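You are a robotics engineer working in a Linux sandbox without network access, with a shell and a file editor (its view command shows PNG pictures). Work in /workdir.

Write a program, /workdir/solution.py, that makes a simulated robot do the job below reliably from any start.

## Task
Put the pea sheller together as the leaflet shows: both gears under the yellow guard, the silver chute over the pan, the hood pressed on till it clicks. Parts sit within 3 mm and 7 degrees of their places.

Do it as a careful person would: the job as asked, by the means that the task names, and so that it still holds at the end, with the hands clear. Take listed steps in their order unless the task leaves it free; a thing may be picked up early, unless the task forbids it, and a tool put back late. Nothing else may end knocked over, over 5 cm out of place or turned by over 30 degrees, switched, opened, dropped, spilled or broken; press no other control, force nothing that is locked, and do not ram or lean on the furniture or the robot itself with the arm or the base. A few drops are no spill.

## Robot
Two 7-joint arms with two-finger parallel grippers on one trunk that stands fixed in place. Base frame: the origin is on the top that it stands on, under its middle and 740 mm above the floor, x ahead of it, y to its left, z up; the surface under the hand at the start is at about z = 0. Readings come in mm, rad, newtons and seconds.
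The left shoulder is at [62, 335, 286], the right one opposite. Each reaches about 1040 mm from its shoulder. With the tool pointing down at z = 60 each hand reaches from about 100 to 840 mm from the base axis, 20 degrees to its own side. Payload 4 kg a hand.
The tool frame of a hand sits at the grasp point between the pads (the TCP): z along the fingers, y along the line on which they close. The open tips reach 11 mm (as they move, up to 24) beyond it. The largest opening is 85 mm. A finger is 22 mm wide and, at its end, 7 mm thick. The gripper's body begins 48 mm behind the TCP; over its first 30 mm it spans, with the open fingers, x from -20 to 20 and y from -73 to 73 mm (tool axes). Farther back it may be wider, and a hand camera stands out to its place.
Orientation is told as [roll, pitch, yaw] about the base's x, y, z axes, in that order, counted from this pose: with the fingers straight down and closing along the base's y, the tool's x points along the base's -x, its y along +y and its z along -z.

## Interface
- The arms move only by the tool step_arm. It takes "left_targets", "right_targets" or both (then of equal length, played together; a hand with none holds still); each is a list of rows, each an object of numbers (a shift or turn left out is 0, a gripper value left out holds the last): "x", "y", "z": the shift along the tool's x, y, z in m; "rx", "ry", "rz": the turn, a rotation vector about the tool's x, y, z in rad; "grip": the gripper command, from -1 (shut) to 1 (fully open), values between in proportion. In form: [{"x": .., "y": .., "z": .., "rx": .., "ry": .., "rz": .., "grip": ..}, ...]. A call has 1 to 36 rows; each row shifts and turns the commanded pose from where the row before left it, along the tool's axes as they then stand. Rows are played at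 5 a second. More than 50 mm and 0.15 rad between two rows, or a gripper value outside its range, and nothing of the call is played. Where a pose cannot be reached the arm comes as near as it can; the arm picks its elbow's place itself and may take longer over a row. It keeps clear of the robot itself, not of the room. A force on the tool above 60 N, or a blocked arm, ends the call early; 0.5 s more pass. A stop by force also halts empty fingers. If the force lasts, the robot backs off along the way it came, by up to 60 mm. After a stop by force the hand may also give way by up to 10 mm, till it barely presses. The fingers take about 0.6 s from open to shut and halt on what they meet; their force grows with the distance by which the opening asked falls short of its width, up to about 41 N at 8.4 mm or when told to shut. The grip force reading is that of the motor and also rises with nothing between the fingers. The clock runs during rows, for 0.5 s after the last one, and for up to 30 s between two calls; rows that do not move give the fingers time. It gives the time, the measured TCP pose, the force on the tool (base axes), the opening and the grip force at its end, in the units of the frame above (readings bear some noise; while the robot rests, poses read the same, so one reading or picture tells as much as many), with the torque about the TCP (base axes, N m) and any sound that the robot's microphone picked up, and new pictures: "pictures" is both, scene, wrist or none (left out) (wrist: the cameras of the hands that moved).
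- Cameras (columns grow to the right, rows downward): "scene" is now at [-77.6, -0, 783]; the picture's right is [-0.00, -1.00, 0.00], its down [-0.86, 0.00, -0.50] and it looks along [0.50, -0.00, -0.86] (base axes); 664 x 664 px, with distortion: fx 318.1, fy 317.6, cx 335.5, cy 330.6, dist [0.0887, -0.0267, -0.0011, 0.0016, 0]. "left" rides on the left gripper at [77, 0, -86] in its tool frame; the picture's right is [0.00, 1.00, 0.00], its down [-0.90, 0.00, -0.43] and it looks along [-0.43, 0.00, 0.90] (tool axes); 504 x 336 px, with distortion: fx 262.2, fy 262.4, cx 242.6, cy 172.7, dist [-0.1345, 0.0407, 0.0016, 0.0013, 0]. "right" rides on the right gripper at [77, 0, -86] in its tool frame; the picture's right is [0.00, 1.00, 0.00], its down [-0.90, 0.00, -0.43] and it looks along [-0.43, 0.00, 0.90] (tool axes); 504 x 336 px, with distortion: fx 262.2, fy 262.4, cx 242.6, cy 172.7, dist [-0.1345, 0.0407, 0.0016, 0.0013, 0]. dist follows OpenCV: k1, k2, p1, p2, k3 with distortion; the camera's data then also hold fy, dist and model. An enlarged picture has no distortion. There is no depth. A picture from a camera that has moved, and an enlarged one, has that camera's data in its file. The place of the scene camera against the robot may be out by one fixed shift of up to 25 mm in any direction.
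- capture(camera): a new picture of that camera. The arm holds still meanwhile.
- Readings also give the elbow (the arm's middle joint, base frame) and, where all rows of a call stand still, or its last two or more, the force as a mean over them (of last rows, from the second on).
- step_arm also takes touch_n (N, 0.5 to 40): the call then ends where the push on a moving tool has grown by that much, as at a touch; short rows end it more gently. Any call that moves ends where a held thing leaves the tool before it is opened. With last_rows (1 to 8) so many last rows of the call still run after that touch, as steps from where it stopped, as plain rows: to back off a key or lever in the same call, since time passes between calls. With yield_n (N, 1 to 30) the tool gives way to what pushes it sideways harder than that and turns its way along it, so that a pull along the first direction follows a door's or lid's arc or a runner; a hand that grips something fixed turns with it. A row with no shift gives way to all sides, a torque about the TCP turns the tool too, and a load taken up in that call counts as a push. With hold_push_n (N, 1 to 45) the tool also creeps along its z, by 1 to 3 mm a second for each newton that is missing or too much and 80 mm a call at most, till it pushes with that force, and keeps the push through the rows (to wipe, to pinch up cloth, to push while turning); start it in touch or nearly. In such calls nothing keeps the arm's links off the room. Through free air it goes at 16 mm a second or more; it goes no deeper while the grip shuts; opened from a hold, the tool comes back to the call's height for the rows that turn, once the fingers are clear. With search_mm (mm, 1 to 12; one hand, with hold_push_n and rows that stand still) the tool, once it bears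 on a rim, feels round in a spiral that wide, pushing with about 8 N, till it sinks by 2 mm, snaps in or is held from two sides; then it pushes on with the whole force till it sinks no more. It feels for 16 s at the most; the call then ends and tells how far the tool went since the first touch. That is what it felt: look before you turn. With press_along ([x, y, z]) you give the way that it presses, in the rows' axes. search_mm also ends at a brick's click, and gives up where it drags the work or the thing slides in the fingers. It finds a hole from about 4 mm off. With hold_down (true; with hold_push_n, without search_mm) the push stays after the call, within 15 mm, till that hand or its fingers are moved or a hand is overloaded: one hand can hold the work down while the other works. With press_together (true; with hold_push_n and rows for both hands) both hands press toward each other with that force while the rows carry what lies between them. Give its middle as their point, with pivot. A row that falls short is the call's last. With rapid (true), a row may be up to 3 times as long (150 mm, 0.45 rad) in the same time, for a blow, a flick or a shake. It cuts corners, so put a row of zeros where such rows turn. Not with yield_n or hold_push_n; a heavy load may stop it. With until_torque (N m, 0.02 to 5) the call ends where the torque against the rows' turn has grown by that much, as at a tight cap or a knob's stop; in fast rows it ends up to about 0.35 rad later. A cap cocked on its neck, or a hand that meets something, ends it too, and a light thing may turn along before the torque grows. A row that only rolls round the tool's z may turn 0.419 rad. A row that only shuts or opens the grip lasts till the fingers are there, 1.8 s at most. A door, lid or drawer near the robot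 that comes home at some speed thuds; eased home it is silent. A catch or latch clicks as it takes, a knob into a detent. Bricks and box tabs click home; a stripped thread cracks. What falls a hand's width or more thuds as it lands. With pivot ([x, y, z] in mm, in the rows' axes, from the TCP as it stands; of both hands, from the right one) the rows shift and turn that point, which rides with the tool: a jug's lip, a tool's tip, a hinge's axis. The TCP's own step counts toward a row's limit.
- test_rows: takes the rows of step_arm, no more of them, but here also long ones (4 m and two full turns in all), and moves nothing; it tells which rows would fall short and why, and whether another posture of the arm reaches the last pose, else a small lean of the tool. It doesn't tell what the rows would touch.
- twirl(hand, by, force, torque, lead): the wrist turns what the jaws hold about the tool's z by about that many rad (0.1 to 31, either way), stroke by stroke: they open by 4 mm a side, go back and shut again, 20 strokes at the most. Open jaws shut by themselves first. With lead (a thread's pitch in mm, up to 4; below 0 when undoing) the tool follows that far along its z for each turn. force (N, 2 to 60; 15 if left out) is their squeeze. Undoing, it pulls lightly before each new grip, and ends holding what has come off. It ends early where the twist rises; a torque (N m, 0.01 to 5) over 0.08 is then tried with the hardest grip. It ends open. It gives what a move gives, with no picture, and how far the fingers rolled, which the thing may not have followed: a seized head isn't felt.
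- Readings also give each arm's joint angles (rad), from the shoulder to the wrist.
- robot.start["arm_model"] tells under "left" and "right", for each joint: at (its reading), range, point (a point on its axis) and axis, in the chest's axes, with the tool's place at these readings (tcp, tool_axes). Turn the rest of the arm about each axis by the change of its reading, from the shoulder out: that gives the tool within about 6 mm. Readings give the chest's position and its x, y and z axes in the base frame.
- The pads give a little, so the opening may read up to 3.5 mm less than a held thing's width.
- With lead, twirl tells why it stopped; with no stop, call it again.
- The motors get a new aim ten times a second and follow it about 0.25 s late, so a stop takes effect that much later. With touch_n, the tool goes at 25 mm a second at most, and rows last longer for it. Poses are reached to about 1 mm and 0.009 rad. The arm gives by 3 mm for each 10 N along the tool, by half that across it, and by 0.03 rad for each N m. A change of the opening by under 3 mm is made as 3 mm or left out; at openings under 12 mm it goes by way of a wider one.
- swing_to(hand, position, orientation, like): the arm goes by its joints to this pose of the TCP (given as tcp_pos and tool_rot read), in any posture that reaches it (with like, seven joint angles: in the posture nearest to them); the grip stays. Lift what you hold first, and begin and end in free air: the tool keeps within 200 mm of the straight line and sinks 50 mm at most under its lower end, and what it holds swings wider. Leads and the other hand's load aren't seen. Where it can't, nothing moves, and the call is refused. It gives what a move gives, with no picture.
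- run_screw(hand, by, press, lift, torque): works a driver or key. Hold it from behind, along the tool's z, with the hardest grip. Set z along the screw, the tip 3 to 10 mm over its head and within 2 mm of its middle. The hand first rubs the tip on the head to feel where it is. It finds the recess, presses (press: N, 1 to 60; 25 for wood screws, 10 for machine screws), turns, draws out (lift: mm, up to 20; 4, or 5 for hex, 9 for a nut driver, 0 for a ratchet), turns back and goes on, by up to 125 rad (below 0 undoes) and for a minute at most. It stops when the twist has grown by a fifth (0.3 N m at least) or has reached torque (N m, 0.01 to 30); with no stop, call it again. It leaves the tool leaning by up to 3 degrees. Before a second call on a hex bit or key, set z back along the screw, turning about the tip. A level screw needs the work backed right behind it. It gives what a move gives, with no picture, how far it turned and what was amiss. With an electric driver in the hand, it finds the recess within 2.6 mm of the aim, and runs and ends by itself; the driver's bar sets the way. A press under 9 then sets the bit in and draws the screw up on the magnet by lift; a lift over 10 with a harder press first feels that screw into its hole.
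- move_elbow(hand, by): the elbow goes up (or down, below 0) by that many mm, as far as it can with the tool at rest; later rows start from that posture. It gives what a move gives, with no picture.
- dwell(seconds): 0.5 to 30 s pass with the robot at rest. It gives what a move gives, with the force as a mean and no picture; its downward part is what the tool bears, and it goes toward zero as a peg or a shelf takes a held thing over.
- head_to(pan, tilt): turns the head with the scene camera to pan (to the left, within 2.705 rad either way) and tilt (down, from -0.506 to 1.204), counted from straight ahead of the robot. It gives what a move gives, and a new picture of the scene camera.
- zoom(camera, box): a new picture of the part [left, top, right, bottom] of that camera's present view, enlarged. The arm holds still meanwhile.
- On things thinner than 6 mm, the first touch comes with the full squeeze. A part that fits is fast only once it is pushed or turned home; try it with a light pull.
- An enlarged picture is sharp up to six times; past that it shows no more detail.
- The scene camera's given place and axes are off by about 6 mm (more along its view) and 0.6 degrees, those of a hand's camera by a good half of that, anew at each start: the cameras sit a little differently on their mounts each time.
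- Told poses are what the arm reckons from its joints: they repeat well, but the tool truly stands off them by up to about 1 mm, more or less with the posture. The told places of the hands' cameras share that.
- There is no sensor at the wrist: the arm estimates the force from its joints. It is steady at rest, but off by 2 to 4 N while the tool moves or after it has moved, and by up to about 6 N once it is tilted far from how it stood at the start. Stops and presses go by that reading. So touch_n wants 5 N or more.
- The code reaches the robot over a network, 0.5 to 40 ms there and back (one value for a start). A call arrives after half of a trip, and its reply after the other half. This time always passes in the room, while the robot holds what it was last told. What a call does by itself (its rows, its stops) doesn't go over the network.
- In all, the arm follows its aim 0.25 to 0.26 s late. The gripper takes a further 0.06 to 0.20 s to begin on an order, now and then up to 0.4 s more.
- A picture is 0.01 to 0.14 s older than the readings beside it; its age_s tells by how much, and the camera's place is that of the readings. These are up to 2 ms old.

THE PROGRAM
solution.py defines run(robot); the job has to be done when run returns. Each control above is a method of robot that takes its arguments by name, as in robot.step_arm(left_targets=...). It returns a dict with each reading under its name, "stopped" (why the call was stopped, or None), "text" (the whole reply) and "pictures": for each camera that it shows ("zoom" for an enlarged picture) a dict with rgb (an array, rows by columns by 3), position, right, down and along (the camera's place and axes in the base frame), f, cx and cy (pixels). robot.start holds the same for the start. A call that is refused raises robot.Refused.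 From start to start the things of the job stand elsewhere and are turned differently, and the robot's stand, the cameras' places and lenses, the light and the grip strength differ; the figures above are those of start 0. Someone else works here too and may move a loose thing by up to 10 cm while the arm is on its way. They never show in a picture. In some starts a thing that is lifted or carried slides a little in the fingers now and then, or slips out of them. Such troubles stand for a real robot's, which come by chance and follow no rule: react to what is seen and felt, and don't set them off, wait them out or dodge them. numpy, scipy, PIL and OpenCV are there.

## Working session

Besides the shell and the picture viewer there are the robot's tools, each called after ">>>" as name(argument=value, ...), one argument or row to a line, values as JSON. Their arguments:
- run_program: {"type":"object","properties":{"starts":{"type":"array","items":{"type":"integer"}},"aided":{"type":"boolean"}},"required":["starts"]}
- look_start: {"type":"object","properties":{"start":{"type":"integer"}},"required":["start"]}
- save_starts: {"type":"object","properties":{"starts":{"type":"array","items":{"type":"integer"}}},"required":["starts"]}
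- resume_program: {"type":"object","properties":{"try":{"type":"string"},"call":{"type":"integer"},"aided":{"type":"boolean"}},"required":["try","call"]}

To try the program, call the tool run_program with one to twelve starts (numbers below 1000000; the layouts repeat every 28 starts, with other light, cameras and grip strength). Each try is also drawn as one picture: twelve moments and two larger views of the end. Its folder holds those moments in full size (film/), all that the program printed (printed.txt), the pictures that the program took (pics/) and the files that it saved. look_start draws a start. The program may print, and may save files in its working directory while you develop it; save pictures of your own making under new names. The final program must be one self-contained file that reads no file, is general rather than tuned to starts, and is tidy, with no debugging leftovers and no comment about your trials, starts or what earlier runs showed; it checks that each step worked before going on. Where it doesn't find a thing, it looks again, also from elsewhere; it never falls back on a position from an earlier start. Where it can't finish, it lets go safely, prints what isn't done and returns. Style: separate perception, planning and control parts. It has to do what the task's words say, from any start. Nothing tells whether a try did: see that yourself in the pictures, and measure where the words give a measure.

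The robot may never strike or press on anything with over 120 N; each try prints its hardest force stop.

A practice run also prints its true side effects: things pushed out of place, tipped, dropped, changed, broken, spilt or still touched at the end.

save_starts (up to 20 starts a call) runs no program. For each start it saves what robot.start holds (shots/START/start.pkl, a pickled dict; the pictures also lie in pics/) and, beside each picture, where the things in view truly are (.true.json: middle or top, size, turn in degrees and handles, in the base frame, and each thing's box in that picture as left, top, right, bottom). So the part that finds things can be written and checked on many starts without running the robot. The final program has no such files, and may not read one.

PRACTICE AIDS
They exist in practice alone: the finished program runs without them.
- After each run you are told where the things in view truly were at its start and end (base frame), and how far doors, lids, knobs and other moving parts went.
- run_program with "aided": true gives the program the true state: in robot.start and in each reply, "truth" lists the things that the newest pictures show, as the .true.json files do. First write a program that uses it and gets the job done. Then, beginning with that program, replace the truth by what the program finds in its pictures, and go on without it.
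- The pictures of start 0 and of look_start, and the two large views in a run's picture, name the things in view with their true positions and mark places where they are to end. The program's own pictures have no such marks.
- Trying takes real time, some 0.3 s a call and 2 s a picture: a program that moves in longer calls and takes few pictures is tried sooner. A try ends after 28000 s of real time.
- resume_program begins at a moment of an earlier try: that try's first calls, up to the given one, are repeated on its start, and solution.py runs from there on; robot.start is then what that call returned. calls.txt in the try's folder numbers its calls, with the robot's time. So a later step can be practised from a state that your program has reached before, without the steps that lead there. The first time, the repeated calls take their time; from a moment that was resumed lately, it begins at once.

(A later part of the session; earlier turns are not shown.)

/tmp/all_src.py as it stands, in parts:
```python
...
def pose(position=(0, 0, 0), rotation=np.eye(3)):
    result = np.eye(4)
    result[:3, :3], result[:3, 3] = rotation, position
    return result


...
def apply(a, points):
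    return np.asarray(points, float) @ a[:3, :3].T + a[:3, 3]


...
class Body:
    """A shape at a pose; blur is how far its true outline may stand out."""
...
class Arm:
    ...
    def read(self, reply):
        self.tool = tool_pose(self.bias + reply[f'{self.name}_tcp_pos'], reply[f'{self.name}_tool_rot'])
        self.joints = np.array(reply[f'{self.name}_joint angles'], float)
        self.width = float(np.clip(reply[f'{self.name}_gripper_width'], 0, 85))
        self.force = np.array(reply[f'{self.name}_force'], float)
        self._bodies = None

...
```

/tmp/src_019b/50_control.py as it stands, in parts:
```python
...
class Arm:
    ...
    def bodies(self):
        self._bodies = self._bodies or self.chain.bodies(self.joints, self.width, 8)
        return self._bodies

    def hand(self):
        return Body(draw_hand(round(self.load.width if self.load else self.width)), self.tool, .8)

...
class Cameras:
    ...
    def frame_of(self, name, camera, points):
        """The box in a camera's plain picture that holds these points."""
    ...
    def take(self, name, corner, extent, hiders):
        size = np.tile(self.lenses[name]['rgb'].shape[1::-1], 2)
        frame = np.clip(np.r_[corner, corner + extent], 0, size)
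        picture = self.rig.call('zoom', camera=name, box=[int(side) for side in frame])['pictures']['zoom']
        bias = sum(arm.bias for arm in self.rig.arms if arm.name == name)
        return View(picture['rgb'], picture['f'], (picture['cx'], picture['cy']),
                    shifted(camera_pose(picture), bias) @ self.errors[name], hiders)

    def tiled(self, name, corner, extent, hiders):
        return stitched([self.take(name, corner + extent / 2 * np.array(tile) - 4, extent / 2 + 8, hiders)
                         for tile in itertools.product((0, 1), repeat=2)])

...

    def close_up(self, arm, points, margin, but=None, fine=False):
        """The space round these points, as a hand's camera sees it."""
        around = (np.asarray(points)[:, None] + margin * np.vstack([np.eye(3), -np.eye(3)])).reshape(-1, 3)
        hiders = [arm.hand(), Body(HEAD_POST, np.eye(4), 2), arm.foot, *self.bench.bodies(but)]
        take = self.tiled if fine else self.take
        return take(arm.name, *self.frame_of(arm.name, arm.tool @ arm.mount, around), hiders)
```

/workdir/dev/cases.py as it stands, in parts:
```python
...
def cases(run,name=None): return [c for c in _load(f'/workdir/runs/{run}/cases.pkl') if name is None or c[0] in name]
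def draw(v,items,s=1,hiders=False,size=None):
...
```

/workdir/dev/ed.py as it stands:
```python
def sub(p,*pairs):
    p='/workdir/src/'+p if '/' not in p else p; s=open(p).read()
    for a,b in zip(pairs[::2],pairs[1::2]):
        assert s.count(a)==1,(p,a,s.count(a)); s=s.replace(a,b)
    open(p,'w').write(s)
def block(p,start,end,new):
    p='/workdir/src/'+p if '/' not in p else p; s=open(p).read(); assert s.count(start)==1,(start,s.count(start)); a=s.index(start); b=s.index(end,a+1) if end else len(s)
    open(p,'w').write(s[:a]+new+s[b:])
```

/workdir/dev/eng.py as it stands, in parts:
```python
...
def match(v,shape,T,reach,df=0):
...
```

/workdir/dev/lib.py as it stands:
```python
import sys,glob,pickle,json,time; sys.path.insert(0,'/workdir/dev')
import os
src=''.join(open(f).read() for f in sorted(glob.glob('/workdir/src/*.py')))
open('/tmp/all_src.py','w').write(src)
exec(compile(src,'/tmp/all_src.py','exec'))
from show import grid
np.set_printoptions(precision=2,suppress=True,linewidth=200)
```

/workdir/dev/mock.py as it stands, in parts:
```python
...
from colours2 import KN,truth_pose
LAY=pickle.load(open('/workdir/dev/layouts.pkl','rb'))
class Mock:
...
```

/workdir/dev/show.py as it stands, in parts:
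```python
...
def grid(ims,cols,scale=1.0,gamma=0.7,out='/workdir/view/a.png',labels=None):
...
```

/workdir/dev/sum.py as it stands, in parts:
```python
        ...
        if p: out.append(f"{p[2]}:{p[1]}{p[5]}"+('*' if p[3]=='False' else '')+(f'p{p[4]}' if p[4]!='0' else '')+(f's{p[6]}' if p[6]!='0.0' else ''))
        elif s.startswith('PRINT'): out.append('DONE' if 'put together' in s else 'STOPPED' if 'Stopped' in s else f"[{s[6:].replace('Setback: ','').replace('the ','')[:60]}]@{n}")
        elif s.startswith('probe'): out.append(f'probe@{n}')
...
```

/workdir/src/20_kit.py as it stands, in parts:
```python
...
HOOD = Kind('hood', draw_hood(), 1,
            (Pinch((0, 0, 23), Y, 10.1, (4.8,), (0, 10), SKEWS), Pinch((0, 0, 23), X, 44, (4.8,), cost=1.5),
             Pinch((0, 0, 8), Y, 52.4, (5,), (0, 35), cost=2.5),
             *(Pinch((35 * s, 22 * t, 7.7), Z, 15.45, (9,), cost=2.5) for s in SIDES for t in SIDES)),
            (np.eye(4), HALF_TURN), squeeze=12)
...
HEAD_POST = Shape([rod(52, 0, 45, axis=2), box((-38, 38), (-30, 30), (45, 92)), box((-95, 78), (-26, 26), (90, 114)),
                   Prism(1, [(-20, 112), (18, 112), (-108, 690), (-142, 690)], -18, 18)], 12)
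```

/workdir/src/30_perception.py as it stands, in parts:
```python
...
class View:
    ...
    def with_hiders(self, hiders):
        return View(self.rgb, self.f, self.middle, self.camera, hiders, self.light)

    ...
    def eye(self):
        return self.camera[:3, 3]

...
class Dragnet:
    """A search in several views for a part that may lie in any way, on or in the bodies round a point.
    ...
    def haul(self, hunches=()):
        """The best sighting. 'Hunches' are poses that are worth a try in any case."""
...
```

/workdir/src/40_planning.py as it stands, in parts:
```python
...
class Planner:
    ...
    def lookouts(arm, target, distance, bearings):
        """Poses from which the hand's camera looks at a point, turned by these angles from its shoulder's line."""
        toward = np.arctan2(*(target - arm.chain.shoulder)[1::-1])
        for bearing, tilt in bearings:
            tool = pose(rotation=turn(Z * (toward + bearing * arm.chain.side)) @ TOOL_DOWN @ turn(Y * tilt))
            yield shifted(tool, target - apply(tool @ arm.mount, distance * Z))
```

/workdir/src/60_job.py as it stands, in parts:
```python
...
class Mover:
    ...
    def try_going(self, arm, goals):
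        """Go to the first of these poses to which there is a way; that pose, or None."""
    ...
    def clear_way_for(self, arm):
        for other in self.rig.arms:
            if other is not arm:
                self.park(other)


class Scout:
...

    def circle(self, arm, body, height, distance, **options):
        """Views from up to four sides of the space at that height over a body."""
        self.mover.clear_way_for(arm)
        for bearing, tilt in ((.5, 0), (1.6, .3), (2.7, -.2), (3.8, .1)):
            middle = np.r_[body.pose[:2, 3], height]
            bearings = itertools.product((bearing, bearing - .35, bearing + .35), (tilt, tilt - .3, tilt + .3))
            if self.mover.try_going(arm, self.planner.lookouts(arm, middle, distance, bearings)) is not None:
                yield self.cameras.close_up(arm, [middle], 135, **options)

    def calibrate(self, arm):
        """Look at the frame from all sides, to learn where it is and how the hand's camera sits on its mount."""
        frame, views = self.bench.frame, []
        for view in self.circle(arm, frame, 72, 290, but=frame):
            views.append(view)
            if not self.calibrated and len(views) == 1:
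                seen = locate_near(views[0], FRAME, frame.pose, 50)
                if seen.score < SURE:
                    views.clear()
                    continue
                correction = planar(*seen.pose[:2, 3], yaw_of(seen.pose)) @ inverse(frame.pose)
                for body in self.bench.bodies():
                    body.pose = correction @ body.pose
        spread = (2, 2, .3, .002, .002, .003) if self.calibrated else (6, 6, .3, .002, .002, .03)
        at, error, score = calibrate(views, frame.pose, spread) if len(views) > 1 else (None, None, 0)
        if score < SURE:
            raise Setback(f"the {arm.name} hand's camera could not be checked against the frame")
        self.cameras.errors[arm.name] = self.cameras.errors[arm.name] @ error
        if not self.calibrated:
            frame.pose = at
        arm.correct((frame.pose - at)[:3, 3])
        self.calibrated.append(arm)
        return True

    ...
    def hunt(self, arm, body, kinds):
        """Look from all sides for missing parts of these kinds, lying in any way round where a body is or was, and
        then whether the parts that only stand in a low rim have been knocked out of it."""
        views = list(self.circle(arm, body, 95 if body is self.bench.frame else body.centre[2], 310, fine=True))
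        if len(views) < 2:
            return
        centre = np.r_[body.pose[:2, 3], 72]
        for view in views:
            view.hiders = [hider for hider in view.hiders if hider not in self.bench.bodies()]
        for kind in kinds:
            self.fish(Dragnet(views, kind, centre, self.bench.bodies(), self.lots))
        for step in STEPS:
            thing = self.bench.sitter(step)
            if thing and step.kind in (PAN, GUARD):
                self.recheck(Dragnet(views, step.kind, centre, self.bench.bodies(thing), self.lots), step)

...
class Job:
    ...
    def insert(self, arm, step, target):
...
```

```bash
cd /workdir; cat > /tmp/e4.py <<'EOF'
import sys; sys.path.insert(0,'/workdir/dev')
from ed import *
block('60_job.py',"    def circle(self, arm, body, height","    def calibrate(self, arm):",
'''    def circle(self, arm, middle, distance):
        """Take a hand round a point, and halt with its camera aimed at that from each of up to four sides."""
        self.mover.clear_way_for(arm)
        for bearing, tilt in ((.5, 0), (1.6, .3), (2.7, -.2), (3.8, .1)):
            bearings = itertools.product((bearing, bearing - .35, bearing + .35), (tilt, tilt - .3, tilt + .3))
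            if self.mover.try_going(arm, self.planner.lookouts(arm, middle(), distance, bearings)) is not None:
                yield middle()

''')
sub('60_job.py',
"""        for view in self.circle(arm, frame, 72, 290, but=frame):
            views.append(view)
""","""        for middle in self.circle(arm, frame, 72, 290):
            views.append(self.cameras.close_up(arm, [middle], 135, but=frame))
""",
"""    def circle(self, arm, middle, distance):
        \"\"\"Take a hand round a point, and halt with its camera aimed at that from each of up to four sides.\"\"\"
""","""    def circle(self, arm, body, height, distance):
        \"\"\"Take a hand round a body, halting at up to four sides; each time, the point at which its camera aims.\"\"\"
""",
"""            if self.mover.try_going(arm, self.planner.lookouts(arm, middle(), distance, bearings)) is not None:
                yield middle()
""","""            middle = np.r_[body.pose[:2, 3], height]
            if self.mover.try_going(arm, self.planner.lookouts(arm, middle, distance, bearings)) is not None:
                yield middle
""",
"""        views = list(self.circle(arm, body, 95 if body is self.bench.frame else body.centre[2], 310, fine=True))
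        if len(views) < 2:
            return
        centre = np.r_[body.pose[:2, 3], 72]
        for view in views:
            view.hiders = [hider for hider in view.hiders if hider not in self.bench.bodies()]
""","""        centre, height = np.r_[body.pose[:2, 3], 72], 95 if body is self.bench.frame else body.centre[2]
        views = [self.cameras.in_detail(arm, middle, 140) for middle in self.circle(arm, body, height, 310)]
        if len(views) < 2:
            return
""")
block('50_control.py',"    def close_up(self, arm, points",None,
'''    def window(self, arm, points, margin):
        """The box in the picture of a hand's camera that holds the space round these points."""
        around = (np.asarray(points)[:, None] + margin * np.vstack([np.eye(3), -np.eye(3)])).reshape(-1, 3)
        return self.frame_of(arm.name, arm.tool @ arm.mount, around)

    def close_up(self, arm, points, margin, but=None):
        """The space round these points, as a hand's camera sees it, with all known things in it."""
        hiders = [arm.hand(), Body(HEAD_POST, np.eye(4), 2), arm.foot, *self.bench.bodies(but)]
        return self.take(arm.name, *self.window(arm, points, margin), hiders)

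    def in_detail(self, arm, point, margin):
        """The space round a point, as a hand's camera sees it in four pictures."""
        hiders = [arm.hand(), Body(HEAD_POST, np.eye(4), 2), arm.foot]
        return self.tiled(arm.name, *self.window(arm, [point], margin), hiders)
''')
EOF
python /tmp/e4.py; cd dev; python mock.py "[1,7]" | cut -c1-200; cd ..; DROPS="(0.7,2,70,[0,1,3,4,6,7,9,10,11,12])" sh dev/build.sh debug
```

```text
1 sim 418 cpu 11 calls 167 tests 58 sw 10 pea p:l0 bronz:r0 bronz:r0 crank:r5 nylon:r0 nylon:r0 plain:r11 press:l0 press:l0 hull :r0 feed :l0 gear :r0 hood:r33p1 |
7 sim 391 cpu 6 calls 164 tests 57 sw 9 pea p:r0 bronz:r0 bronz:r0 crank:l12 nylon:r0 nylon:r0 plain:r3 press:l0 press:l0 hull :l0 feed :r0 gear :r0 hood:r0 |
2907 solution.py
```

>>> run_program(
  starts=[113,116,118,122,123,124,125,126,127,128,129,130],
  aided=true,
)

```text
start 113: the program ran to its end; ended at 965 s after 541 calls; force stops 0; side effects: none; picture: runs/021_start113/film.png
truly, at the start (base frame, mm): pea pan middle [307.0, 151.0, 17.0], turned -75.0 degrees; bronze bearing middle [342.0, -256.0, 7.0], turned -114.0 degrees; bronze bearing middle [132.0, -28.0, 7.0], turned -97.0 degrees; nylon bearing middle [228.0, -53.0, 13.0], turned -55.0 degrees; nylon bearing middle [525.0, -154.0, 13.0], turned 42.0 degrees; pressure block middle [139.0, -80.0, 10.0], turned -132.0 degrees; pressure block middle [284.0, -212.0, 10.0], turned -53.0 degrees; crank roller middle [675.0, -226.0, 11.0], turned 9.0 degrees; plain roller middle [543.0, -40.0, 13.0], turned -113.0 degrees; feed chute middle [62.0, -175.0, 23.0], turned -11.0 degrees; hull chute middle [28.0, 128.0, 18.0], turned 117.0 degrees; gear guard middle [196.0, 30.0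, 38.0], turned 116.0 degrees; roller hood middle [851.0, -21.0, 16.0], turned 87.0 degrees; leaflet middle [621.0, 311.0, 133.0], turned 4.0 degrees
truly, at the end (base frame, mm): pea pan middle [390.0, -99.0, 35.0], turned 0.0 degrees; bronze bearing middle [344.0, -30.0, 93.0], turned 180.0 degrees; bronze bearing middle [436.0, -30.0, 93.0], turned 180.0 degrees; nylon bearing middle [344.0, -30.0, 113.0], turned 0.0 degrees; nylon bearing middle [436.0, -29.0, 113.0], turned 0.0 degrees; pressure block middle [344.0, -30.0, 137.0], turned -180.0 degrees; pressure block middle [436.0, -30.0, 137.0], turned 0.0 degrees; crank roller middle [406.0, -30.0, 74.0], turned 0.0 degrees; plain roller middle [383.0, -30.0, 126.0], turned 1.0 degrees; feed chute middle [390.0, -85.0, 107.0], turned 0.0 degrees; hull chute middle [390.0, 25.0, 102.0], turned 0.0 degrees; gear guard middle [319.0, -30.0, 110.0], turned 0.0 degrees; roller hood middle [562.0, -4.0, 15.0], turned -114.0 degrees

start 116: the program ran to its end; ended at 671 s after 439 calls; force stops 0; side effects: none; picture: runs/021_start116/film.png
truly, at the start (base frame, mm): pea pan middle [419.0, -225.0, 17.0], turned 165.0 degrees; bronze bearing middle [501.0, 61.0, 7.0], turned -74.0 degrees; bronze bearing middle [326.0, -145.0, 7.0], turned 91.0 degrees; nylon bearing middle [215.0, -16.0, 13.0], turned -54.0 degrees; nylon bearing middle [228.0, -198.0, 13.0], turned -17.0 degrees; pressure block middle [288.0, 121.0, 10.0], turned 58.0 degrees; pressure block middle [240.0, 182.0, 10.0], turned 104.0 degrees; crank roller middle [863.0, -196.0, 11.0], turned 19.0 degrees; plain roller middle [676.0, -235.0, 13.0], turned -152.0 degrees; feed chute middle [16.0, -110.0, 23.0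], turned -20.0 degrees; hull chute middle [381.0, 174.0, 18.0], turned -48.0 degrees; gear guard middle [611.0, 117.0, 38.0], turned 51.0 degrees; roller hood middle [860.0, 71.0, 16.0], turned -176.0 degrees; leaflet middle [744.0, 284.0, 133.0], turned -7.0 degrees
truly, at the end (base frame, mm): pea pan middle [490.0, -98.0, 35.0], turned 180.0 degrees; bronze bearing middle [536.0, -30.0, 93.0], turned 0.0 degrees; bronze bearing middle [444.0, -30.0, 93.0], turned 180.0 degrees; pressure block middle [444.0, -30.0, 137.0], turned 0.0 degrees; crank roller middle [506.0, -30.0, 74.0], turned 0.0 degrees; plain roller middle [482.0, -30.0, 126.0], turned 0.0 degrees; feed chute middle [491.0, -85.0, 107.0], turned 0.0 degrees; hull chute middle [490.0, 25.0, 102.0], turned 0.0 degrees; gear guard middle [418.0, -30.0, 110.0], turned 0.0 degrees; roller hood middle [490.0, -30.0, 154.0], turned -180.0 degrees

start 118: the program ran to its end; ended at 772 s after 502 calls; force stops 0; side effects: none; picture: runs/021_start118/film.png
truly, at the start (base frame, mm): pea pan middle [498.0, -290.0, 17.0], turned -84.0 degrees; bronze bearing middle [170.0, -44.0, 7.0], turned -110.0 degrees; bronze bearing middle [474.0, -204.0, 7.0], turned -156.0 degrees; nylon bearing middle [183.0, -206.0, 13.0], turned 82.0 degrees; nylon bearing middle [468.0, 152.0, 13.0], turned 126.0 degrees; pressure block middle [193.0, 162.0, 10.0], turned 127.0 degrees; pressure block middle [324.0, -190.0, 10.0], turned 38.0 degrees; crank roller middle [760.0, -95.0, 11.0], turned -1.0 degrees; plain roller middle [453.0, 61.0, 13.0], turned -2.0 degrees; feed chute middle [51.0, -190.0, 23.0], turned -77.0 degrees; hull chute middle [314.0, -24.0, 18.0], turned -162.0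 degrees; gear guard middle [196.0, -97.0, 38.0], turned 106.0 degrees; roller hood middle [751.0, -309.0, 16.0], turned 150.0 degrees; roller rest middle [740.0, -10.0, 14.0], turned 0.0 degrees; leaflet middle [796.0, 213.0, 133.0], turned 6.0 degrees
truly, at the end (base frame, mm): pea pan middle [491.0, -98.0, 35.0], turned 0.0 degrees; bronze bearing middle [444.0, -30.0, 93.0], turned 180.0 degrees; nylon bearing middle [444.0, -30.0, 113.0], turned -180.0 degrees; crank roller middle [508.0, -30.0, 74.0], turned 0.0 degrees; plain roller middle [482.0, -30.0, 126.0], turned 0.0 degrees; feed chute middle [491.0, -85.0, 107.0], turned 0.0 degrees; hull chute middle [490.0, 25.0, 102.0], turned 0.0 degrees; gear guard middle [419.0, -30.0, 110.0], turned 0.0 degrees; roller hood middle [490.0, -30.0, 154.0], turned 180.0 degrees

start 122: the program ran to its end; ended at 876 s after 538 calls; force stops 0; side effects: none; picture: runs/021_start122/film.png
truly, at the start (base frame, mm): pea pan middle [551.0, -242.0, 17.0], turned -46.0 degrees; bronze bearing middle [325.0, 68.0, 7.0], turned 128.0 degrees; bronze bearing middle [126.0, 84.0, 7.0], turned -106.0 degrees; nylon bearing middle [198.0, 100.0, 13.0], turned 22.0 degrees; nylon bearing middle [30.0, -228.0, 13.0], turned -113.0 degrees; pressure block middle [293.0, 4.0, 10.0], turned 111.0 degrees; pressure block middle [123.0, -175.0, 10.0], turned -1.0 degrees; crank roller middle [755.0, -193.0, 11.0], turned -9.0 degrees; plain roller middle [634.0, 67.0, 13.0], turned 149.0 degrees; feed chute middle [369.0, -235.0, 23.0], turned -91.0 degrees; hull chute middle [182.0, -45.0, 18.0], turned 2.0 degrees; gear guard middle [490.0, 128.0, 38.0], turned -57.0 degrees; roller hood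 middle [998.0, -75.0, 16.0], turned -70.0 degrees; leaflet middle [694.0, 292.0, 133.0], turned -1.0 degrees; roller rest middle [740.0, -10.0, 14.0], turned 0.0 degrees
truly, at the end (base frame, mm): pea pan middle [490.0, -97.0, 35.0], turned 0.0 degrees; bronze bearing middle [444.0, -30.0, 93.0], turned -180.0 degrees; nylon bearing middle [444.0, -30.0, 113.0], turned 0.0 degrees; pressure block middle [444.0, -30.0, 137.0], turned 180.0 degrees; crank roller middle [507.0, -30.0, 74.0], turned 0.0 degrees; plain roller middle [482.0, -30.0, 126.0], turned 0.0 degrees; feed chute middle [490.0, -85.0, 107.0], turned 0.0 degrees; hull chute middle [491.0, 25.0, 102.0], turned 0.0 degrees; gear guard middle [419.0, -30.0, 110.0], turned 0.0 degrees; roller hood middle [490.0, -30.0, 154.0], turned 0.0 degrees

start 123: the program ran to its end; ended at 668 s after 407 calls; force stops 0; side effects: none; picture: runs/021_start123/film.png
truly, at the start (base frame, mm): pea pan middle [678.0, 105.0, 17.0], turned -105.0 degrees; bronze bearing middle [513.0, -319.0, 7.0], turned 21.0 degrees; bronze bearing middle [328.0, 59.0, 7.0], turned -35.0 degrees; nylon bearing middle [195.0, -130.0, 13.0], turned 71.0 degrees; nylon bearing middle [137.0, -74.0, 13.0], turned -171.0 degrees; pressure block middle [492.0, -263.0, 10.0], turned 162.0 degrees; pressure block middle [270.0, -173.0, 10.0], turned 12.0 degrees; crank roller middle [744.0, -122.0, 11.0], turned -16.0 degrees; plain roller middle [450.0, 92.0, 13.0], turned -150.0 degrees; feed chute middle [257.0, -23.0, 23.0], turned 84.0 degrees; hull chute middle [121.0, 87.0, 18.0], turned 34.0 degrees; gear guard middle [264.0, 114.0, 38.0], turned 24.0 degrees; roller hood middle [888.0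, 49.0, 16.0], turned 142.0 degrees
truly, at the end (base frame, mm): pea pan middle [491.0, -99.0, 35.0], turned -180.0 degrees; bronze bearing middle [444.0, -30.0, 93.0], turned 0.0 degrees; bronze bearing middle [536.0, -30.0, 93.0], turned 0.0 degrees; nylon bearing middle [444.0, -30.0, 113.0], turned 0.0 degrees; pressure block middle [444.0, -30.0, 137.0], turned 180.0 degrees; pressure block middle [536.0, -30.0, 137.0], turned 0.0 degrees; crank roller middle [506.0, -30.0, 74.0], turned 0.0 degrees; plain roller middle [482.0, -31.0, 126.0], turned 0.0 degrees; feed chute middle [491.0, -85.0, 107.0], turned 0.0 degrees; hull chute middle [491.0, 25.0, 102.0], turned 0.0 degrees; gear guard middle [419.0, -30.0, 110.0], turned 0.0 degrees; roller hood middle [490.0, -30.0, 154.0], turned 180.0 degrees

start 124: the program ran to its end; ended at 994 s after 625 calls; force stops 0; side effects: none; picture: runs/021_start124/film.png
truly, at the start (base frame, mm): pea pan middle [584.0, -293.0, 17.0], turned 24.0 degrees; bronze bearing middle [569.0, -208.0, 7.0], turned -171.0 degrees; bronze bearing middle [406.0, 167.0, 7.0], turned -62.0 degrees; nylon bearing middle [310.0, 170.0, 13.0], turned 88.0 degrees; nylon bearing middle [185.0, 45.0, 13.0], turned -87.0 degrees; pressure block middle [200.0, -224.0, 10.0], turned 102.0 degrees; pressure block middle [534.0, 145.0, 10.0], turned -12.0 degrees; crank roller middle [836.0, -207.0, 11.0], turned 20.0 degrees; plain roller middle [958.0, 14.0, 13.0], turned 108.0 degrees; feed chute middle [56.0, -142.0, 23.0], turned 42.0 degrees; hull chute middle [394.0, -244.0, 18.0], turned 143.0 degrees; gear guard middle [523.0, 83.0, 38.0], turned 5.0 degrees; roller hood middle [710.0, 128.0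, 16.0], turned -28.0 degrees; leaflet middle [767.0, 305.0, 133.0], turned 3.0 degrees
truly, at the end (base frame, mm): pea pan middle [490.0, -98.0, 35.0], turned -1.0 degrees; bronze bearing middle [444.0, -30.0, 93.0], turned 180.0 degrees; bronze bearing middle [536.0, -30.0, 93.0], turned 0.0 degrees; nylon bearing middle [536.0, -30.0, 113.0], turned 0.0 degrees; pressure block middle [444.0, -30.0, 137.0], turned 0.0 degrees; crank roller middle [507.0, -30.0, 74.0], turned 0.0 degrees; plain roller middle [481.0, -30.0, 126.0], turned 0.0 degrees; feed chute middle [490.0, -85.0, 107.0], turned 0.0 degrees; hull chute middle [490.0, 25.0, 102.0], turned 0.0 degrees; gear guard middle [419.0, -30.0, 110.0], turned 0.0 degrees; roller hood middle [490.0, -30.0, 154.0], turned 0.0 degrees

start 125: the program ran to its end; ended at 500 s after 318 calls; force stops 0; side effects: none; picture: runs/021_start125/film.png
truly, at the start (base frame, mm): pea pan middle [488.0, -283.0, 17.0], turned -7.0 degrees; bronze bearing middle [48.0, -98.0, 7.0], turned -29.0 degrees; bronze bearing middle [536.0, -192.0, 7.0], turned -155.0 degrees; nylon bearing middle [284.0, -197.0, 13.0], turned 60.0 degrees; nylon bearing middle [157.0, 112.0, 13.0], turned 63.0 degrees; pressure block middle [191.0, 50.0, 10.0], turned 41.0 degrees; pressure block middle [396.0, 76.0, 10.0], turned -70.0 degrees; crank roller middle [779.0, -225.0, 11.0], turned 24.0 degrees; plain roller middle [720.0, 89.0, 13.0], turned -153.0 degrees; feed chute middle [182.0, -276.0, 23.0], turned -1.0 degrees; hull chute middle [444.0, 155.0, 18.0], turned -12.0 degrees; gear guard middle [373.0, -240.0, 38.0], turned -34.0 degrees; roller hood middle [863.0, 22.0, 16.0], turned 139.0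 degrees
truly, at the end (base frame, mm): pea pan middle [440.0, -98.0, 35.0], turned 0.0 degrees; bronze bearing middle [486.0, -29.0, 93.0], turned -180.0 degrees; nylon bearing middle [486.0, -29.0, 113.0], turned 0.0 degrees; pressure block middle [486.0, -29.0, 137.0], turned 0.0 degrees; crank roller middle [458.0, -29.0, 74.0], turned 0.0 degrees; plain roller middle [431.0, -30.0, 126.0], turned 0.0 degrees; feed chute middle [441.0, -85.0, 107.0], turned 0.0 degrees; hull chute middle [440.0, 25.0, 102.0], turned 0.0 degrees; gear guard middle [368.0, -30.0, 110.0], turned 0.0 degrees; roller hood middle [440.0, -30.0, 154.0], turned -180.0 degrees

start 126: the program ran to its end; ended at 862 s after 485 calls; force stops 0; side effects: none; picture: runs/021_start126/film.png
truly, at the start (base frame, mm): pea pan middle [495.0, -285.0, 17.0], turned -179.0 degrees; bronze bearing middle [370.0, -236.0, 7.0], turned 89.0 degrees; bronze bearing middle [524.0, 98.0, 7.0], turned -129.0 degrees; nylon bearing middle [392.0, 120.0, 13.0], turned -59.0 degrees; nylon bearing middle [435.0, -206.0, 13.0], turned -46.0 degrees; pressure block middle [116.0, 10.0, 10.0], turned 83.0 degrees; pressure block middle [348.0, 73.0, 10.0], turned 81.0 degrees; crank roller middle [818.0, -189.0, 11.0], turned 34.0 degrees; plain roller middle [756.0, 130.0, 13.0], turned -8.0 degrees; feed chute middle [273.0, -20.0, 23.0], turned -175.0 degrees; hull chute middle [251.0, -189.0, 18.0], turned 113.0 degrees; gear guard middle [298.0, 129.0, 38.0], turned -68.0 degrees; roller hood middle [868.0, 27.0, 16.0], turned 88.0 degrees; leaflet middle [732.0, 263.0, 133.0], turned 0.0 degrees
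truly, at the end (base frame, mm): pea pan middle [490.0, -98.0, 35.0], turned -180.0 degrees; bronze bearing middle [444.0, -30.0, 93.0], turned 0.0 degrees; bronze bearing middle [536.0, -30.0, 93.0], turned -180.0 degrees; nylon bearing middle [536.0, -30.0, 113.0], turned 0.0 degrees; nylon bearing middle [444.0, -29.0, 113.0], turned 0.0 degrees; pressure block middle [536.0, -30.0, 137.0], turned 0.0 degrees; pressure block middle [444.0, -30.0, 137.0], turned 0.0 degrees; crank roller middle [508.0, -30.0, 74.0], turned 0.0 degrees; plain roller middle [482.0, -30.0, 126.0], turned 0.0 degrees; feed chute middle [440.0, -113.0, 47.0], turned 2.0 degrees; hull chute middle [489.0, 25.0, 102.0], turned 0.0 degrees; gear guard middle [298.0, 129.0, 38.0], turned -68.0 degrees; roller hood middle [868.0, 27.0, 16.0], turned 88.0 degrees

start 127: the program ran to its end; ended at 565 s after 370 calls; force stops 0; side effects: none; picture: runs/021_start127/film.png
truly, at the start (base frame, mm): pea pan middle [689.0, -196.0, 17.0], turned -180.0 degrees; bronze bearing middle [311.0, -68.0, 7.0], turned 27.0 degrees; bronze bearing middle [288.0, -145.0, 7.0], turned -154.0 degrees; nylon bearing middle [599.0, -195.0, 13.0], turned -38.0 degrees; nylon bearing middle [411.0, 192.0, 13.0], turned 145.0 degrees; pressure block middle [477.0, 95.0, 10.0], turned 96.0 degrees; pressure block middle [261.0, -27.0, 10.0], turned -119.0 degrees; crank roller middle [855.0, -134.0, 11.0], turned -13.0 degrees; plain roller middle [777.0, 30.0, 13.0], turned -177.0 degrees; feed chute middle [270.0, 259.0, 23.0], turned 155.0 degrees; hull chute middle [184.0, 122.0, 18.0], turned -69.0 degrees; gear guard middle [392.0, -248.0, 38.0], turned -175.0 degrees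; roller hood middle [929.0, -24.0, 16.0], turned 5.0 degrees; leaflet middle [719.0, 251.0, 133.0], turned 5.0 degrees
truly, at the end (base frame, mm): pea pan middle [490.0, -97.0, 35.0], turned -180.0 degrees; bronze bearing middle [444.0, -30.0, 93.0], turned 0.0 degrees; bronze bearing middle [536.0, -30.0, 93.0], turned 180.0 degrees; nylon bearing middle [536.0, -30.0, 113.0], turned 0.0 degrees; nylon bearing middle [444.0, -30.0, 113.0], turned -180.0 degrees; pressure block middle [536.0, -30.0, 137.0], turned 180.0 degrees; pressure block middle [444.0, -30.0, 137.0], turned -180.0 degrees; crank roller middle [506.0, -30.0, 74.0], turned 0.0 degrees; plain roller middle [482.0, -30.0, 126.0], turned 0.0 degrees; feed chute middle [490.0, -85.0, 107.0], turned 0.0 degrees; hull chute middle [491.0, 25.0, 102.0], turned 0.0 degrees; gear guard middle [419.0, -30.0, 110.0], turned 0.0 degrees; roller hood middle [490.0, -30.0, 154.0], turned 0.0 degrees

start 128: the program ran to its end; ended at 560 s after 348 calls; force stops 0; side effects: none; picture: runs/021_start128/film.png
truly, at the start (base frame, mm): pea pan middle [674.0, -106.0, 17.0], turned 4.0 degrees; bronze bearing middle [260.0, -67.0, 7.0], turned 83.0 degrees; bronze bearing middle [454.0, -250.0, 7.0], turned 176.0 degrees; nylon bearing middle [365.0, 86.0, 13.0], turned -94.0 degrees; nylon bearing middle [116.0, 1.0, 13.0], turned 178.0 degrees; pressure block middle [588.0, 127.0, 10.0], turned 133.0 degrees; pressure block middle [174.0, 144.0, 10.0], turned -100.0 degrees; crank roller middle [866.0, -182.0, 11.0], turned -10.0 degrees; plain roller middle [899.0, 8.0, 13.0], turned -48.0 degrees; feed chute middle [106.0, -150.0, 23.0], turned 43.0 degrees; hull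 chute middle [279.0, -244.0, 18.0], turned 172.0 degrees; gear guard middle [255.0, 9.0, 38.0], turned 170.0 degrees; roller hood middle [686.0, 95.0, 16.0], turned -166.0 degrees
truly, at the end (base frame, mm): pea pan middle [490.0, -98.0, 35.0], turned 0.0 degrees; bronze bearing middle [536.0, -30.0, 93.0], turned 0.0 degrees; bronze bearing middle [444.0, -30.0, 93.0], turned 180.0 degrees; nylon bearing middle [444.0, -30.0, 113.0], turned -180.0 degrees; pressure block middle [536.0, -30.0, 137.0], turned 180.0 degrees; crank roller middle [505.0, -30.0, 74.0], turned 0.0 degrees; plain roller middle [482.0, -29.0, 126.0], turned 0.0 degrees; feed chute middle [490.0, -85.0, 107.0], turned 0.0 degrees; hull chute middle [491.0, 25.0, 102.0], turned 0.0 degrees; gear guard middle [419.0, -30.0, 110.0], turned 0.0 degrees; roller hood middle [490.0, -30.0, 154.0], turned -180.0 degrees

start 129: the program ran to its end; ended at 684 s after 395 calls; force stops 0; side effects: none; picture: runs/021_start129/film.png
truly, at the start (base frame, mm): pea pan middle [845.0, 113.0, 17.0], turned -168.0 degrees; bronze bearing middle [463.0, 123.0, 7.0], turned -66.0 degrees; bronze bearing middle [348.0, -336.0, 7.0], turned 148.0 degrees; nylon bearing middle [351.0, -229.0, 13.0], turned 95.0 degrees; nylon bearing middle [183.0, 45.0, 13.0], turned 117.0 degrees; pressure block middle [567.0, -242.0, 10.0], turned -84.0 degrees; pressure block middle [449.0, -246.0, 10.0], turned -43.0 degrees; crank roller middle [867.0, -151.0, 11.0], turned -27.0 degrees; plain roller middle [691.0, -171.0, 13.0], turned 76.0 degrees; feed chute middle [56.0, -137.0, 23.0], turned 37.0 degrees; hull chute middle [221.0, -44.0, 18.0], turned 5.0 degrees; gear guard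 middle [398.0, 122.0, 38.0], turned -167.0 degrees; roller hood middle [691.0, 97.0, 16.0], turned 46.0 degrees
truly, at the end (base frame, mm): pea pan middle [490.0, -98.0, 35.0], turned 180.0 degrees; bronze bearing middle [444.0, -30.0, 93.0], turned 0.0 degrees; bronze bearing middle [536.0, -30.0, 93.0], turned -180.0 degrees; nylon bearing middle [536.0, -30.0, 113.0], turned 0.0 degrees; nylon bearing middle [444.0, -30.0, 113.0], turned -180.0 degrees; pressure block middle [536.0, -30.0, 137.0], turned 0.0 degrees; pressure block middle [444.0, -30.0, 137.0], turned 0.0 degrees; crank roller middle [507.0, -30.0, 74.0], turned 0.0 degrees; plain roller middle [481.0, -30.0, 126.0], turned 0.0 degrees; feed chute middle [490.0, -85.0, 107.0], turned 0.0 degrees; hull chute middle [491.0, 25.0, 102.0], turned 0.0 degrees; gear guard middle [419.0, -30.0, 110.0], turned 0.0 degrees; roller hood middle [490.0, -30.0, 154.0], turned 0.0 degrees

start 130: the program ran to its end; ended at 662 s after 439 calls; force stops 0; side effects: none; picture: runs/021_start130/film.png
truly, at the start (base frame, mm): pea pan middle [511.0, 106.0, 17.0], turned 60.0 degrees; bronze bearing middle [263.0, 34.0, 7.0], turned -41.0 degrees; bronze bearing middle [390.0, 240.0, 7.0], turned 140.0 degrees; nylon bearing middle [421.0, 133.0, 13.0], turned -145.0 degrees; nylon bearing middle [349.0, -55.0, 13.0], turned -157.0 degrees; pressure block middle [153.0, 83.0, 10.0], turned 140.0 degrees; pressure block middle [372.0, 83.0, 10.0], turned -159.0 degrees; crank roller middle [751.0, -152.0, 11.0], turned -34.0 degrees; plain roller middle [919.0, -24.0, 13.0], turned -158.0 degrees; feed chute middle [230.0, -312.0, 23.0], turned 73.0 degrees; hull chute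 middle [189.0, -55.0, 18.0], turned -11.0 degrees; gear guard middle [239.0, 150.0, 38.0], turned 120.0 degrees; roller hood middle [778.0, 90.0, 16.0], turned -90.0 degrees
truly, at the end (base frame, mm): pea pan middle [490.0, -98.0, 35.0], turned 0.0 degrees; bronze bearing middle [536.0, -30.0, 93.0], turned 0.0 degrees; bronze bearing middle [444.0, -29.0, 93.0], turned 180.0 degrees; nylon bearing middle [444.0, -30.0, 113.0], turned -180.0 degrees; nylon bearing middle [536.0, -30.0, 113.0], turned -180.0 degrees; pressure block middle [444.0, -30.0, 137.0], turned -180.0 degrees; crank roller middle [508.0, -30.0, 74.0], turned 0.0 degrees; plain roller middle [482.0, -29.0, 126.0], turned 0.0 degrees; feed chute middle [491.0, -85.0, 107.0], turned 0.0 degrees; hull chute middle [490.0, 25.0, 102.0], turned 0.0 degrees; gear guard middle [419.0, -30.0, 110.0], turned 0.0 degrees; roller hood middle [490.0, -30.0, 154.0], turned 0.0 degrees
```

```bash
cd /workdir; python - <<'EOF'
s=open('dev/sum.py').read()
s=s.replace("""else f"[{s[6:].replace('Setback: ','').replace('the ','')[:60]}]@{n}")""","""else f"[{re.sub(' +',' ',s[6:].replace('Setback: ','').replace('the ','').replace(' out of fingers.','').split(' err')[0].replace('shown ',''))[:50]}]@{n}")""")
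s=s.replace("    o=[]\n","    o=[]\n    if len(sys.argv)>2: out=[x for x in out if not re.match(r'\\w{3}:\\w\\d+$|P\\d\\d|<',x)]\n")
open('dev/sum.py','w').write(s)
EOF
python dev/sum.py 021 short | cut -c1-1100
```

```text
113: [pea pan slipped]@53 [haul pea pa 4 0.84 0.49 at [-83. 179. 18.]]@77 hoo:r34p1 [PROVOKED hood [ 76. 8. 215.]]@318 [hood slipped]@319 [haul hood 4 0.14 0.61 at [ 50. 14. 130.]]@344 [home pea 0.61/0.21 0.5 0.01]@344 [home gear 0.84/0.58 0.6 0.01]@344 look hoo:r62*p3 [PROVOKED hood [ 84. -25. 214.]]@392 [hood slipped]@393 [haul hood 4 0.55 0.42 at [175. 25. 2.]]@417 [home pea 0.62/0.21 0.6 0.02]@417 [home gear 0.79/0.53 1.1 0.01]@417 inspect@428 face@428 [there is no way to take hood.]@433 inspect@441 face@441 [there is no way to take hood.]@446 inspect@454 face@454 [there is no way to take hood.]@459 inspect@467 face@467 [there is no way to take hood.]@472 inspect@480 face@480 [there is no way to take hood.]@485 inspect@493 face@493 [there is no way to take hood.]@498 inspect@506 face@506 [there is no way to take hood.]@511 inspect@519 face@519 [there is no way to take hood.]@524 inspect@532 face@532 [there is no way to take hood.]@537 STOPPED cpu 279 sim965.2
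116: bro:r0*p1 cra:r22* [PROVOKED hull c [ -0. 54. 199.]]@258 [hull chute slipped]@259 [haul hull c 4 0.89 0.76 at [ -1. 54. 102.]]@283 [home pea 0.89/0.84 0.7 0.01]@283 [PROVOKED feed c [-43. -56. 208.]]@301 [feed chute slipped]@302 [haul feed c 4 0.29 0.86 at [ 1. -55. 120.]]@326 [home pea 0.89/0.80 0.6 0.01]@326 fee:r44* [hood slipped]@401 DONE cpu 126 sim670.5
118: [bronze bearing slipped]@73 [haul bronze 4 0.36 0.39 at [-68. -29. 83.]]@97 [home pea 0.81/0.66 1.4 0.02]@97 [nylon bearing slipped]@192 nyl:r22*p1 pla:l0*p1 [plain roller slipped]@250 [haul plain 4 0.83 0.93 at [-32. 93. 13.]]@275 [home pea 0.92/0.81 1.3 0.00]@275 pla:r0*p1 [PROVOKED hood [ 29. -31. 214.]]@416 [hood slipped]@417 [haul hood 4 0.30 0.35 at [ 151. -133. 85.]]@441 [home pea 0.60/0.25 0.9 0.02]@441 [home gear 0.83/0.53 1.9 0.00]@441 [PROVOKED hood [ -0. -0. 203.]]@459 [hood slipped]@460 [haul hood 4 0.69 0.65 at [ -1. -0. 155.]]@484 [home pea 0.51/0.20 0.9 0.02]@484 [home gear 0.75/0.30 0.9 0.04]@484 DONE cpu 182 sim771.7
122: nyl:l11*p1 [PROVOKED hull c [-88. 34. 199.]]@256 [hull chute slipped]@257 [haul hull c 4 0.24 0.53 at [ -4. 7. 101.]]@281 [home pea 0.90/0.60 1.1 0.01]@281 hul:r33*x2 [hull chute is not where it was seen.]@326 hul:l33* hul:l22* probe@406 [PROVOKED gear g [-54. 40. 246.]]@422 [gear guard slipped]@423 [haul gear g 4 0.43 0.60 at [-37. -74. 81.]]@447 [home pea 0.73/0.38 0.8 0.01]@447 gea:l33* hoo:r55*p1 DONE cpu 188 sim876.4
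123: [PROVOKED crank [ -3. 0. 183.]]@116 [crank roller slipped]@117 [haul crank 4 0.61 0.77 at [16. -5. 75.]]@141 [home pea 0.85/0.68 1.2 0.01]@141 [PROVOKED nylon [-90. -6. 211.]]@159 [nylon bearing slipped]@160 [haul nylon 4 0.75 0.70 at [-156. 2. 9.]]@184 [home pea 0.93/0.83 1.0 0.01]@184 nyl:r11*p1 way_out@233 way_back@234 DONE cpu 172 sim667.7
124: cra:r13s0.2 [crank roller sits badly in fingers.]@117 pla:r55*p1 [plain roller slipped]@211 [haul plain 4 0.40 0.78 at [ -9. 1. 124.]]@236 [home pea 0.81/0.57 1.1 0.02]@236 [PROVOKED feed c [ -1. -54. 197.]]@331 [feed chute slipped]@332 [haul feed c 4 0.29 0.55 at [ -6. -81. 15.]]@356 [home pea 0.89/0.81 0.9 0.01]@356 fee:r55* [PROVOKED feed c [ -1. -54. 197.]]@397 [feed chute slipped]@398 [haul feed c 4 0.36 0.37 at [ 62. -95. 146.]]@422 [home pea 0.63/0.63 0.6 0.02]@422 fee:r11* [feed chute slipped]@440 fee:r22* [feed chute slipped]@458 [feed chute is not where it was seen.]@469 [haul feed c 2 0.61 1.00 at [-9. 7. 31.]]@491 [home pea 0.00/0.00 0.0 0.00]@491 [feed chute is not where it was seen.]@491 fee:r13* probe@527x2 gea:l22* [hood slipped]@585 probe@610 DONE cpu 219 sim994.0
125: probe@153 [PROVOKED hood [ -9. -0. 216.]]@274 [hood slipped]@275 [haul hood 4 0.70 0.73 at [ -0. -1. 155.]]@300 [home pea 0.86/0.37 1.5 0.02]@300 [home gear 0.85/0.37 1.0 0.00]@300 DONE cpu 82 sim500.5
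126: [crank roller slipped]@112 [haul crank 4 0.45 0.36 at [ 184. -109. 18.]]@136 [home pea 0.86/0.67 0.8 0.01]@136 inspect@232 face@232 [pressure block is not where it was seen.]@238 inspect@249 face@249 [haul pressu 4 0.78 0.63 at [-139. 6. 10.]]@276 [home pea 0.01/0.02 0.6 0.01]@276 [pressure block is not where it was seen.]@276 probe@316 [PROVOKED feed c [-34. -44. 208.]]@333 [feed chute slipped]@334 [haul feed c 4 0.35 0.36 at [-44. -67. 22.]]@359 [home pea 0.69/0.61 0.3 0.00]@359 [feed chute is not where it was seen.]@374x2 inspect@399 face@399x2 [there is no way to take feed chute.]@399 inspect@403 face@403x2 [there is no way to take feed chute.]@403 [haul feed c 4 0.25 0.14 at [-68. -88. -5.]]@434 [home pea 0.00/0.00 0.0 0.00]@434 [feed chute is not where it was seen.]@434 look [feed chute is not where it was seen.]@458 inspect@469 face@469x2 [there is no way to take feed chute.]@469 inspect@473 face@473x2 [there is no way to take feed chute.]@473 inspect@477 face@477x2 [there is no way to take feed chute.]@477 inspect@481 face@481x2 [there is no way to take feed chute.]@481 
127: cra:r22* pla:l22* probe@277 hoo:r44* [PROVOKED hood [ -0. -0. 203.]]@326 [hood slipped]@327 [haul hood 4 0.71 0.64 at [ 0. 0. 155.]]@351 [home pea 0.58/0.20 2.0 0.04]@351 [home gear 0.76/0.34 1.0 0.01]@351 DONE cpu 92 sim565.3
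128: cra:r22* nyl:l0*p1 pla:l44* DONE cpu 82 sim560.0
129: pea:l33p2 probe@59 cra:r33* [PROVOKED crank [ 0. -0. 181.]]@129 [crank roller slipped]@130 [haul crank 4 0.65 0.75 at [17. 4. 76.]]@154 [home pea 0.88/0.84 1.1 0.01]@154 [PROVOKED nylon [-18. -68. 211.]]@192 [nylon bearing slipped]@193 [haul nylon 4 0.30 0.69 at [ 6. -86. 58.]]@217 [home pea 0.77/0.56 1.1 0.01]@217 nyl:r11*p1 DONE cpu 150 sim684.3
130: [PROVOKED pea pa [ -0. -68. 206.]]@55 [pea pan slipped]@56 [haul pea pa 4 0.73 0.89 at [ 35. -94. 41.]]@80 [fingers did not close on bronze bearing.]@117 [PROVOKED bronze [-62. 40. 199.]]@134 [bronze bearing slipped]@135 [haul bronze 4 0.77 0.60 at [-106. 68. 25.]]@159 [home pea 0.86/0.85 0.8 0.01]@159 bro:r1*p1 pla:r44* hoo:l22s0.4 DONE cpu 112 sim661.8
```

```bash
cd /workdir/dev; cat > t29.py <<'EOF'
from cases import *
ims=[]
for spec in sys.argv[1:]:
    run,n=spec.split(':'); c=[c for c in cases(run,['haul']) if c[1]==int(n)][0]
    views,kind,centre,h=c[2]; name='roller hood' if kind is HOOD else kind.name
    print(run,n,[(t['centre'],t['tilt'],t['yaw']) for t in c[4]['t'] if t['name']==name],centre)
    ims+=[draw(v,[(kind.shape,c[3].pose,f'{n} {c[3].score:.2f}')],size=390) for v in views]+[np.zeros((260,390,3),np.uint8)]*(4-len(views))
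grid([cv2.resize(i,(390,260)) for i in ims],4,1,gamma=1)
EOF
python t29.py 021_start126:359 021_start126:434 021_start113:417
```

```text
021_start126 359 [([440.0, -113.0, 47.0], 151, 2.0)] [490.13 -28.95  72.  ]
021_start126 434 [([440.0, -113.0, 47.0], 151, 2.0)] [62.79 27.68 72.  ]
021_start113 417 [([562.0, -4.0, 15.0], 143, -114.0)] [389.79 -30.07  72.  ]
```

View /workdir/view/a.png

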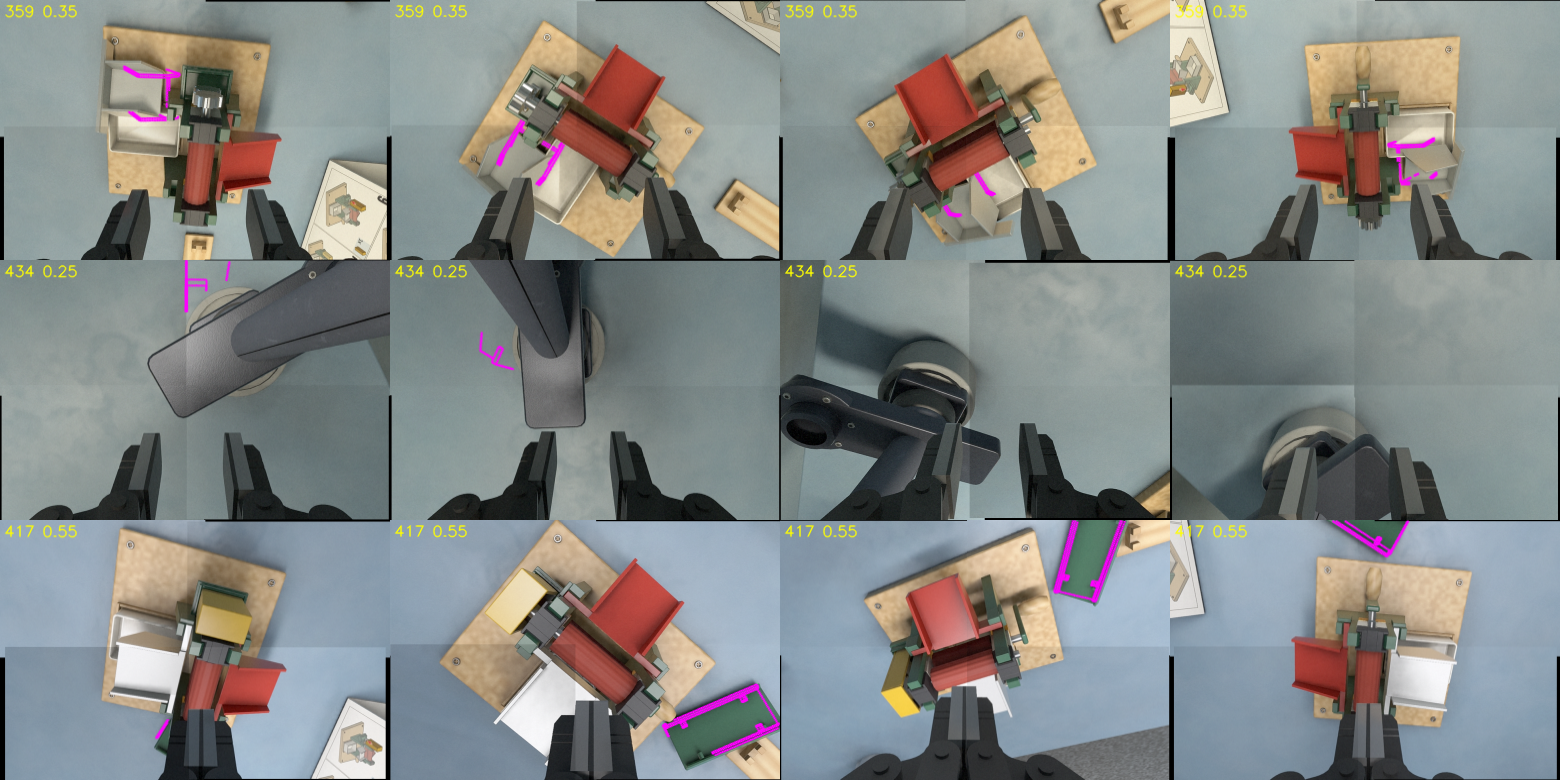

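```bash
cd /workdir/dev; cat > t30.py <<'EOF'
from cases import *
run,n=sys.argv[1].split(':'); c=[c for c in cases(run,['haul']) if c[1]==int(n)][0]
views,kind,centre,h=c[2]; bodies=views[0].hiders[3:]
for seed in eval(sys.argv[2]):
    vs=[v.with_hiders(v.hiders[:3]) for v in views]; t0=time.process_time()
    s=Dragnet(vs,kind,centre,bodies,np.random.default_rng(seed)).haul(h)
    print(seed,'%.2f %.2f'%(s.score,s.shown),apply(s.pose,kind.shape.centre).round(),'tilt %.0f'%np.degrees(np.arccos(s.pose[2,2])),'low %.0f'%apply(s.pose,kind.shape.verts)[:,2].min(),'%.0fs'%(time.process_time()-t0),flush=True)
EOF
export OMP_NUM_THREADS=1; (python t30.py 021_start126:359 "range(8)" > /tmp/a.txt 2>&1 & python t30.py 021_start113:417 "range(8)" > /tmp/b.txt 2>&1; wait); cat /tmp/a.txt /tmp/b.txt
```

```text
0 0.38 0.71 [ 435. -115.   33.] tilt 150 low 4 15s
1 0.45 0.46 [ 444. -113.   18.] tilt 6 low -8 13s
2 0.36 0.43 [ 446. -105.   20.] tilt 24 low -19 13s
3 0.40 0.39 [ 447. -113.   20.] tilt 17 low -12 12s
4 0.33 0.52 [ 495. -141.   10.] tilt 70 low -33 13s
5 0.39 0.56 [ 446. -113.   25.] tilt 3 low 1 13s
6 0.41 0.56 [ 445. -111.   25.] tilt 19 low -4 13s
7 0.49 0.49 [ 449. -113.   20.] tilt 11 low -8 12s
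0 0.52 0.44 [562.  -5.   9.] tilt 151 low -13 14s
1 0.50 0.44 [561.  -3.   3.] tilt 172 low -14 13s
2 0.43 0.40 [562. -12. -10.] tilt 152 low -40 13s
3 0.37 0.44 [558. -12.   1.] tilt 130 low -48 12s
4 0.48 0.45 [562.  -4.  10.] tilt 140 low -13 12s
5 0.54 0.44 [564.  -5.   5.] tilt 151 low -15 13s
6 0.55 0.42 [565.  -6.   1.] tilt 152 low -15 15s
7 0.55 0.44 [562.  -4.  10.] tilt 154 low -7 13s
```

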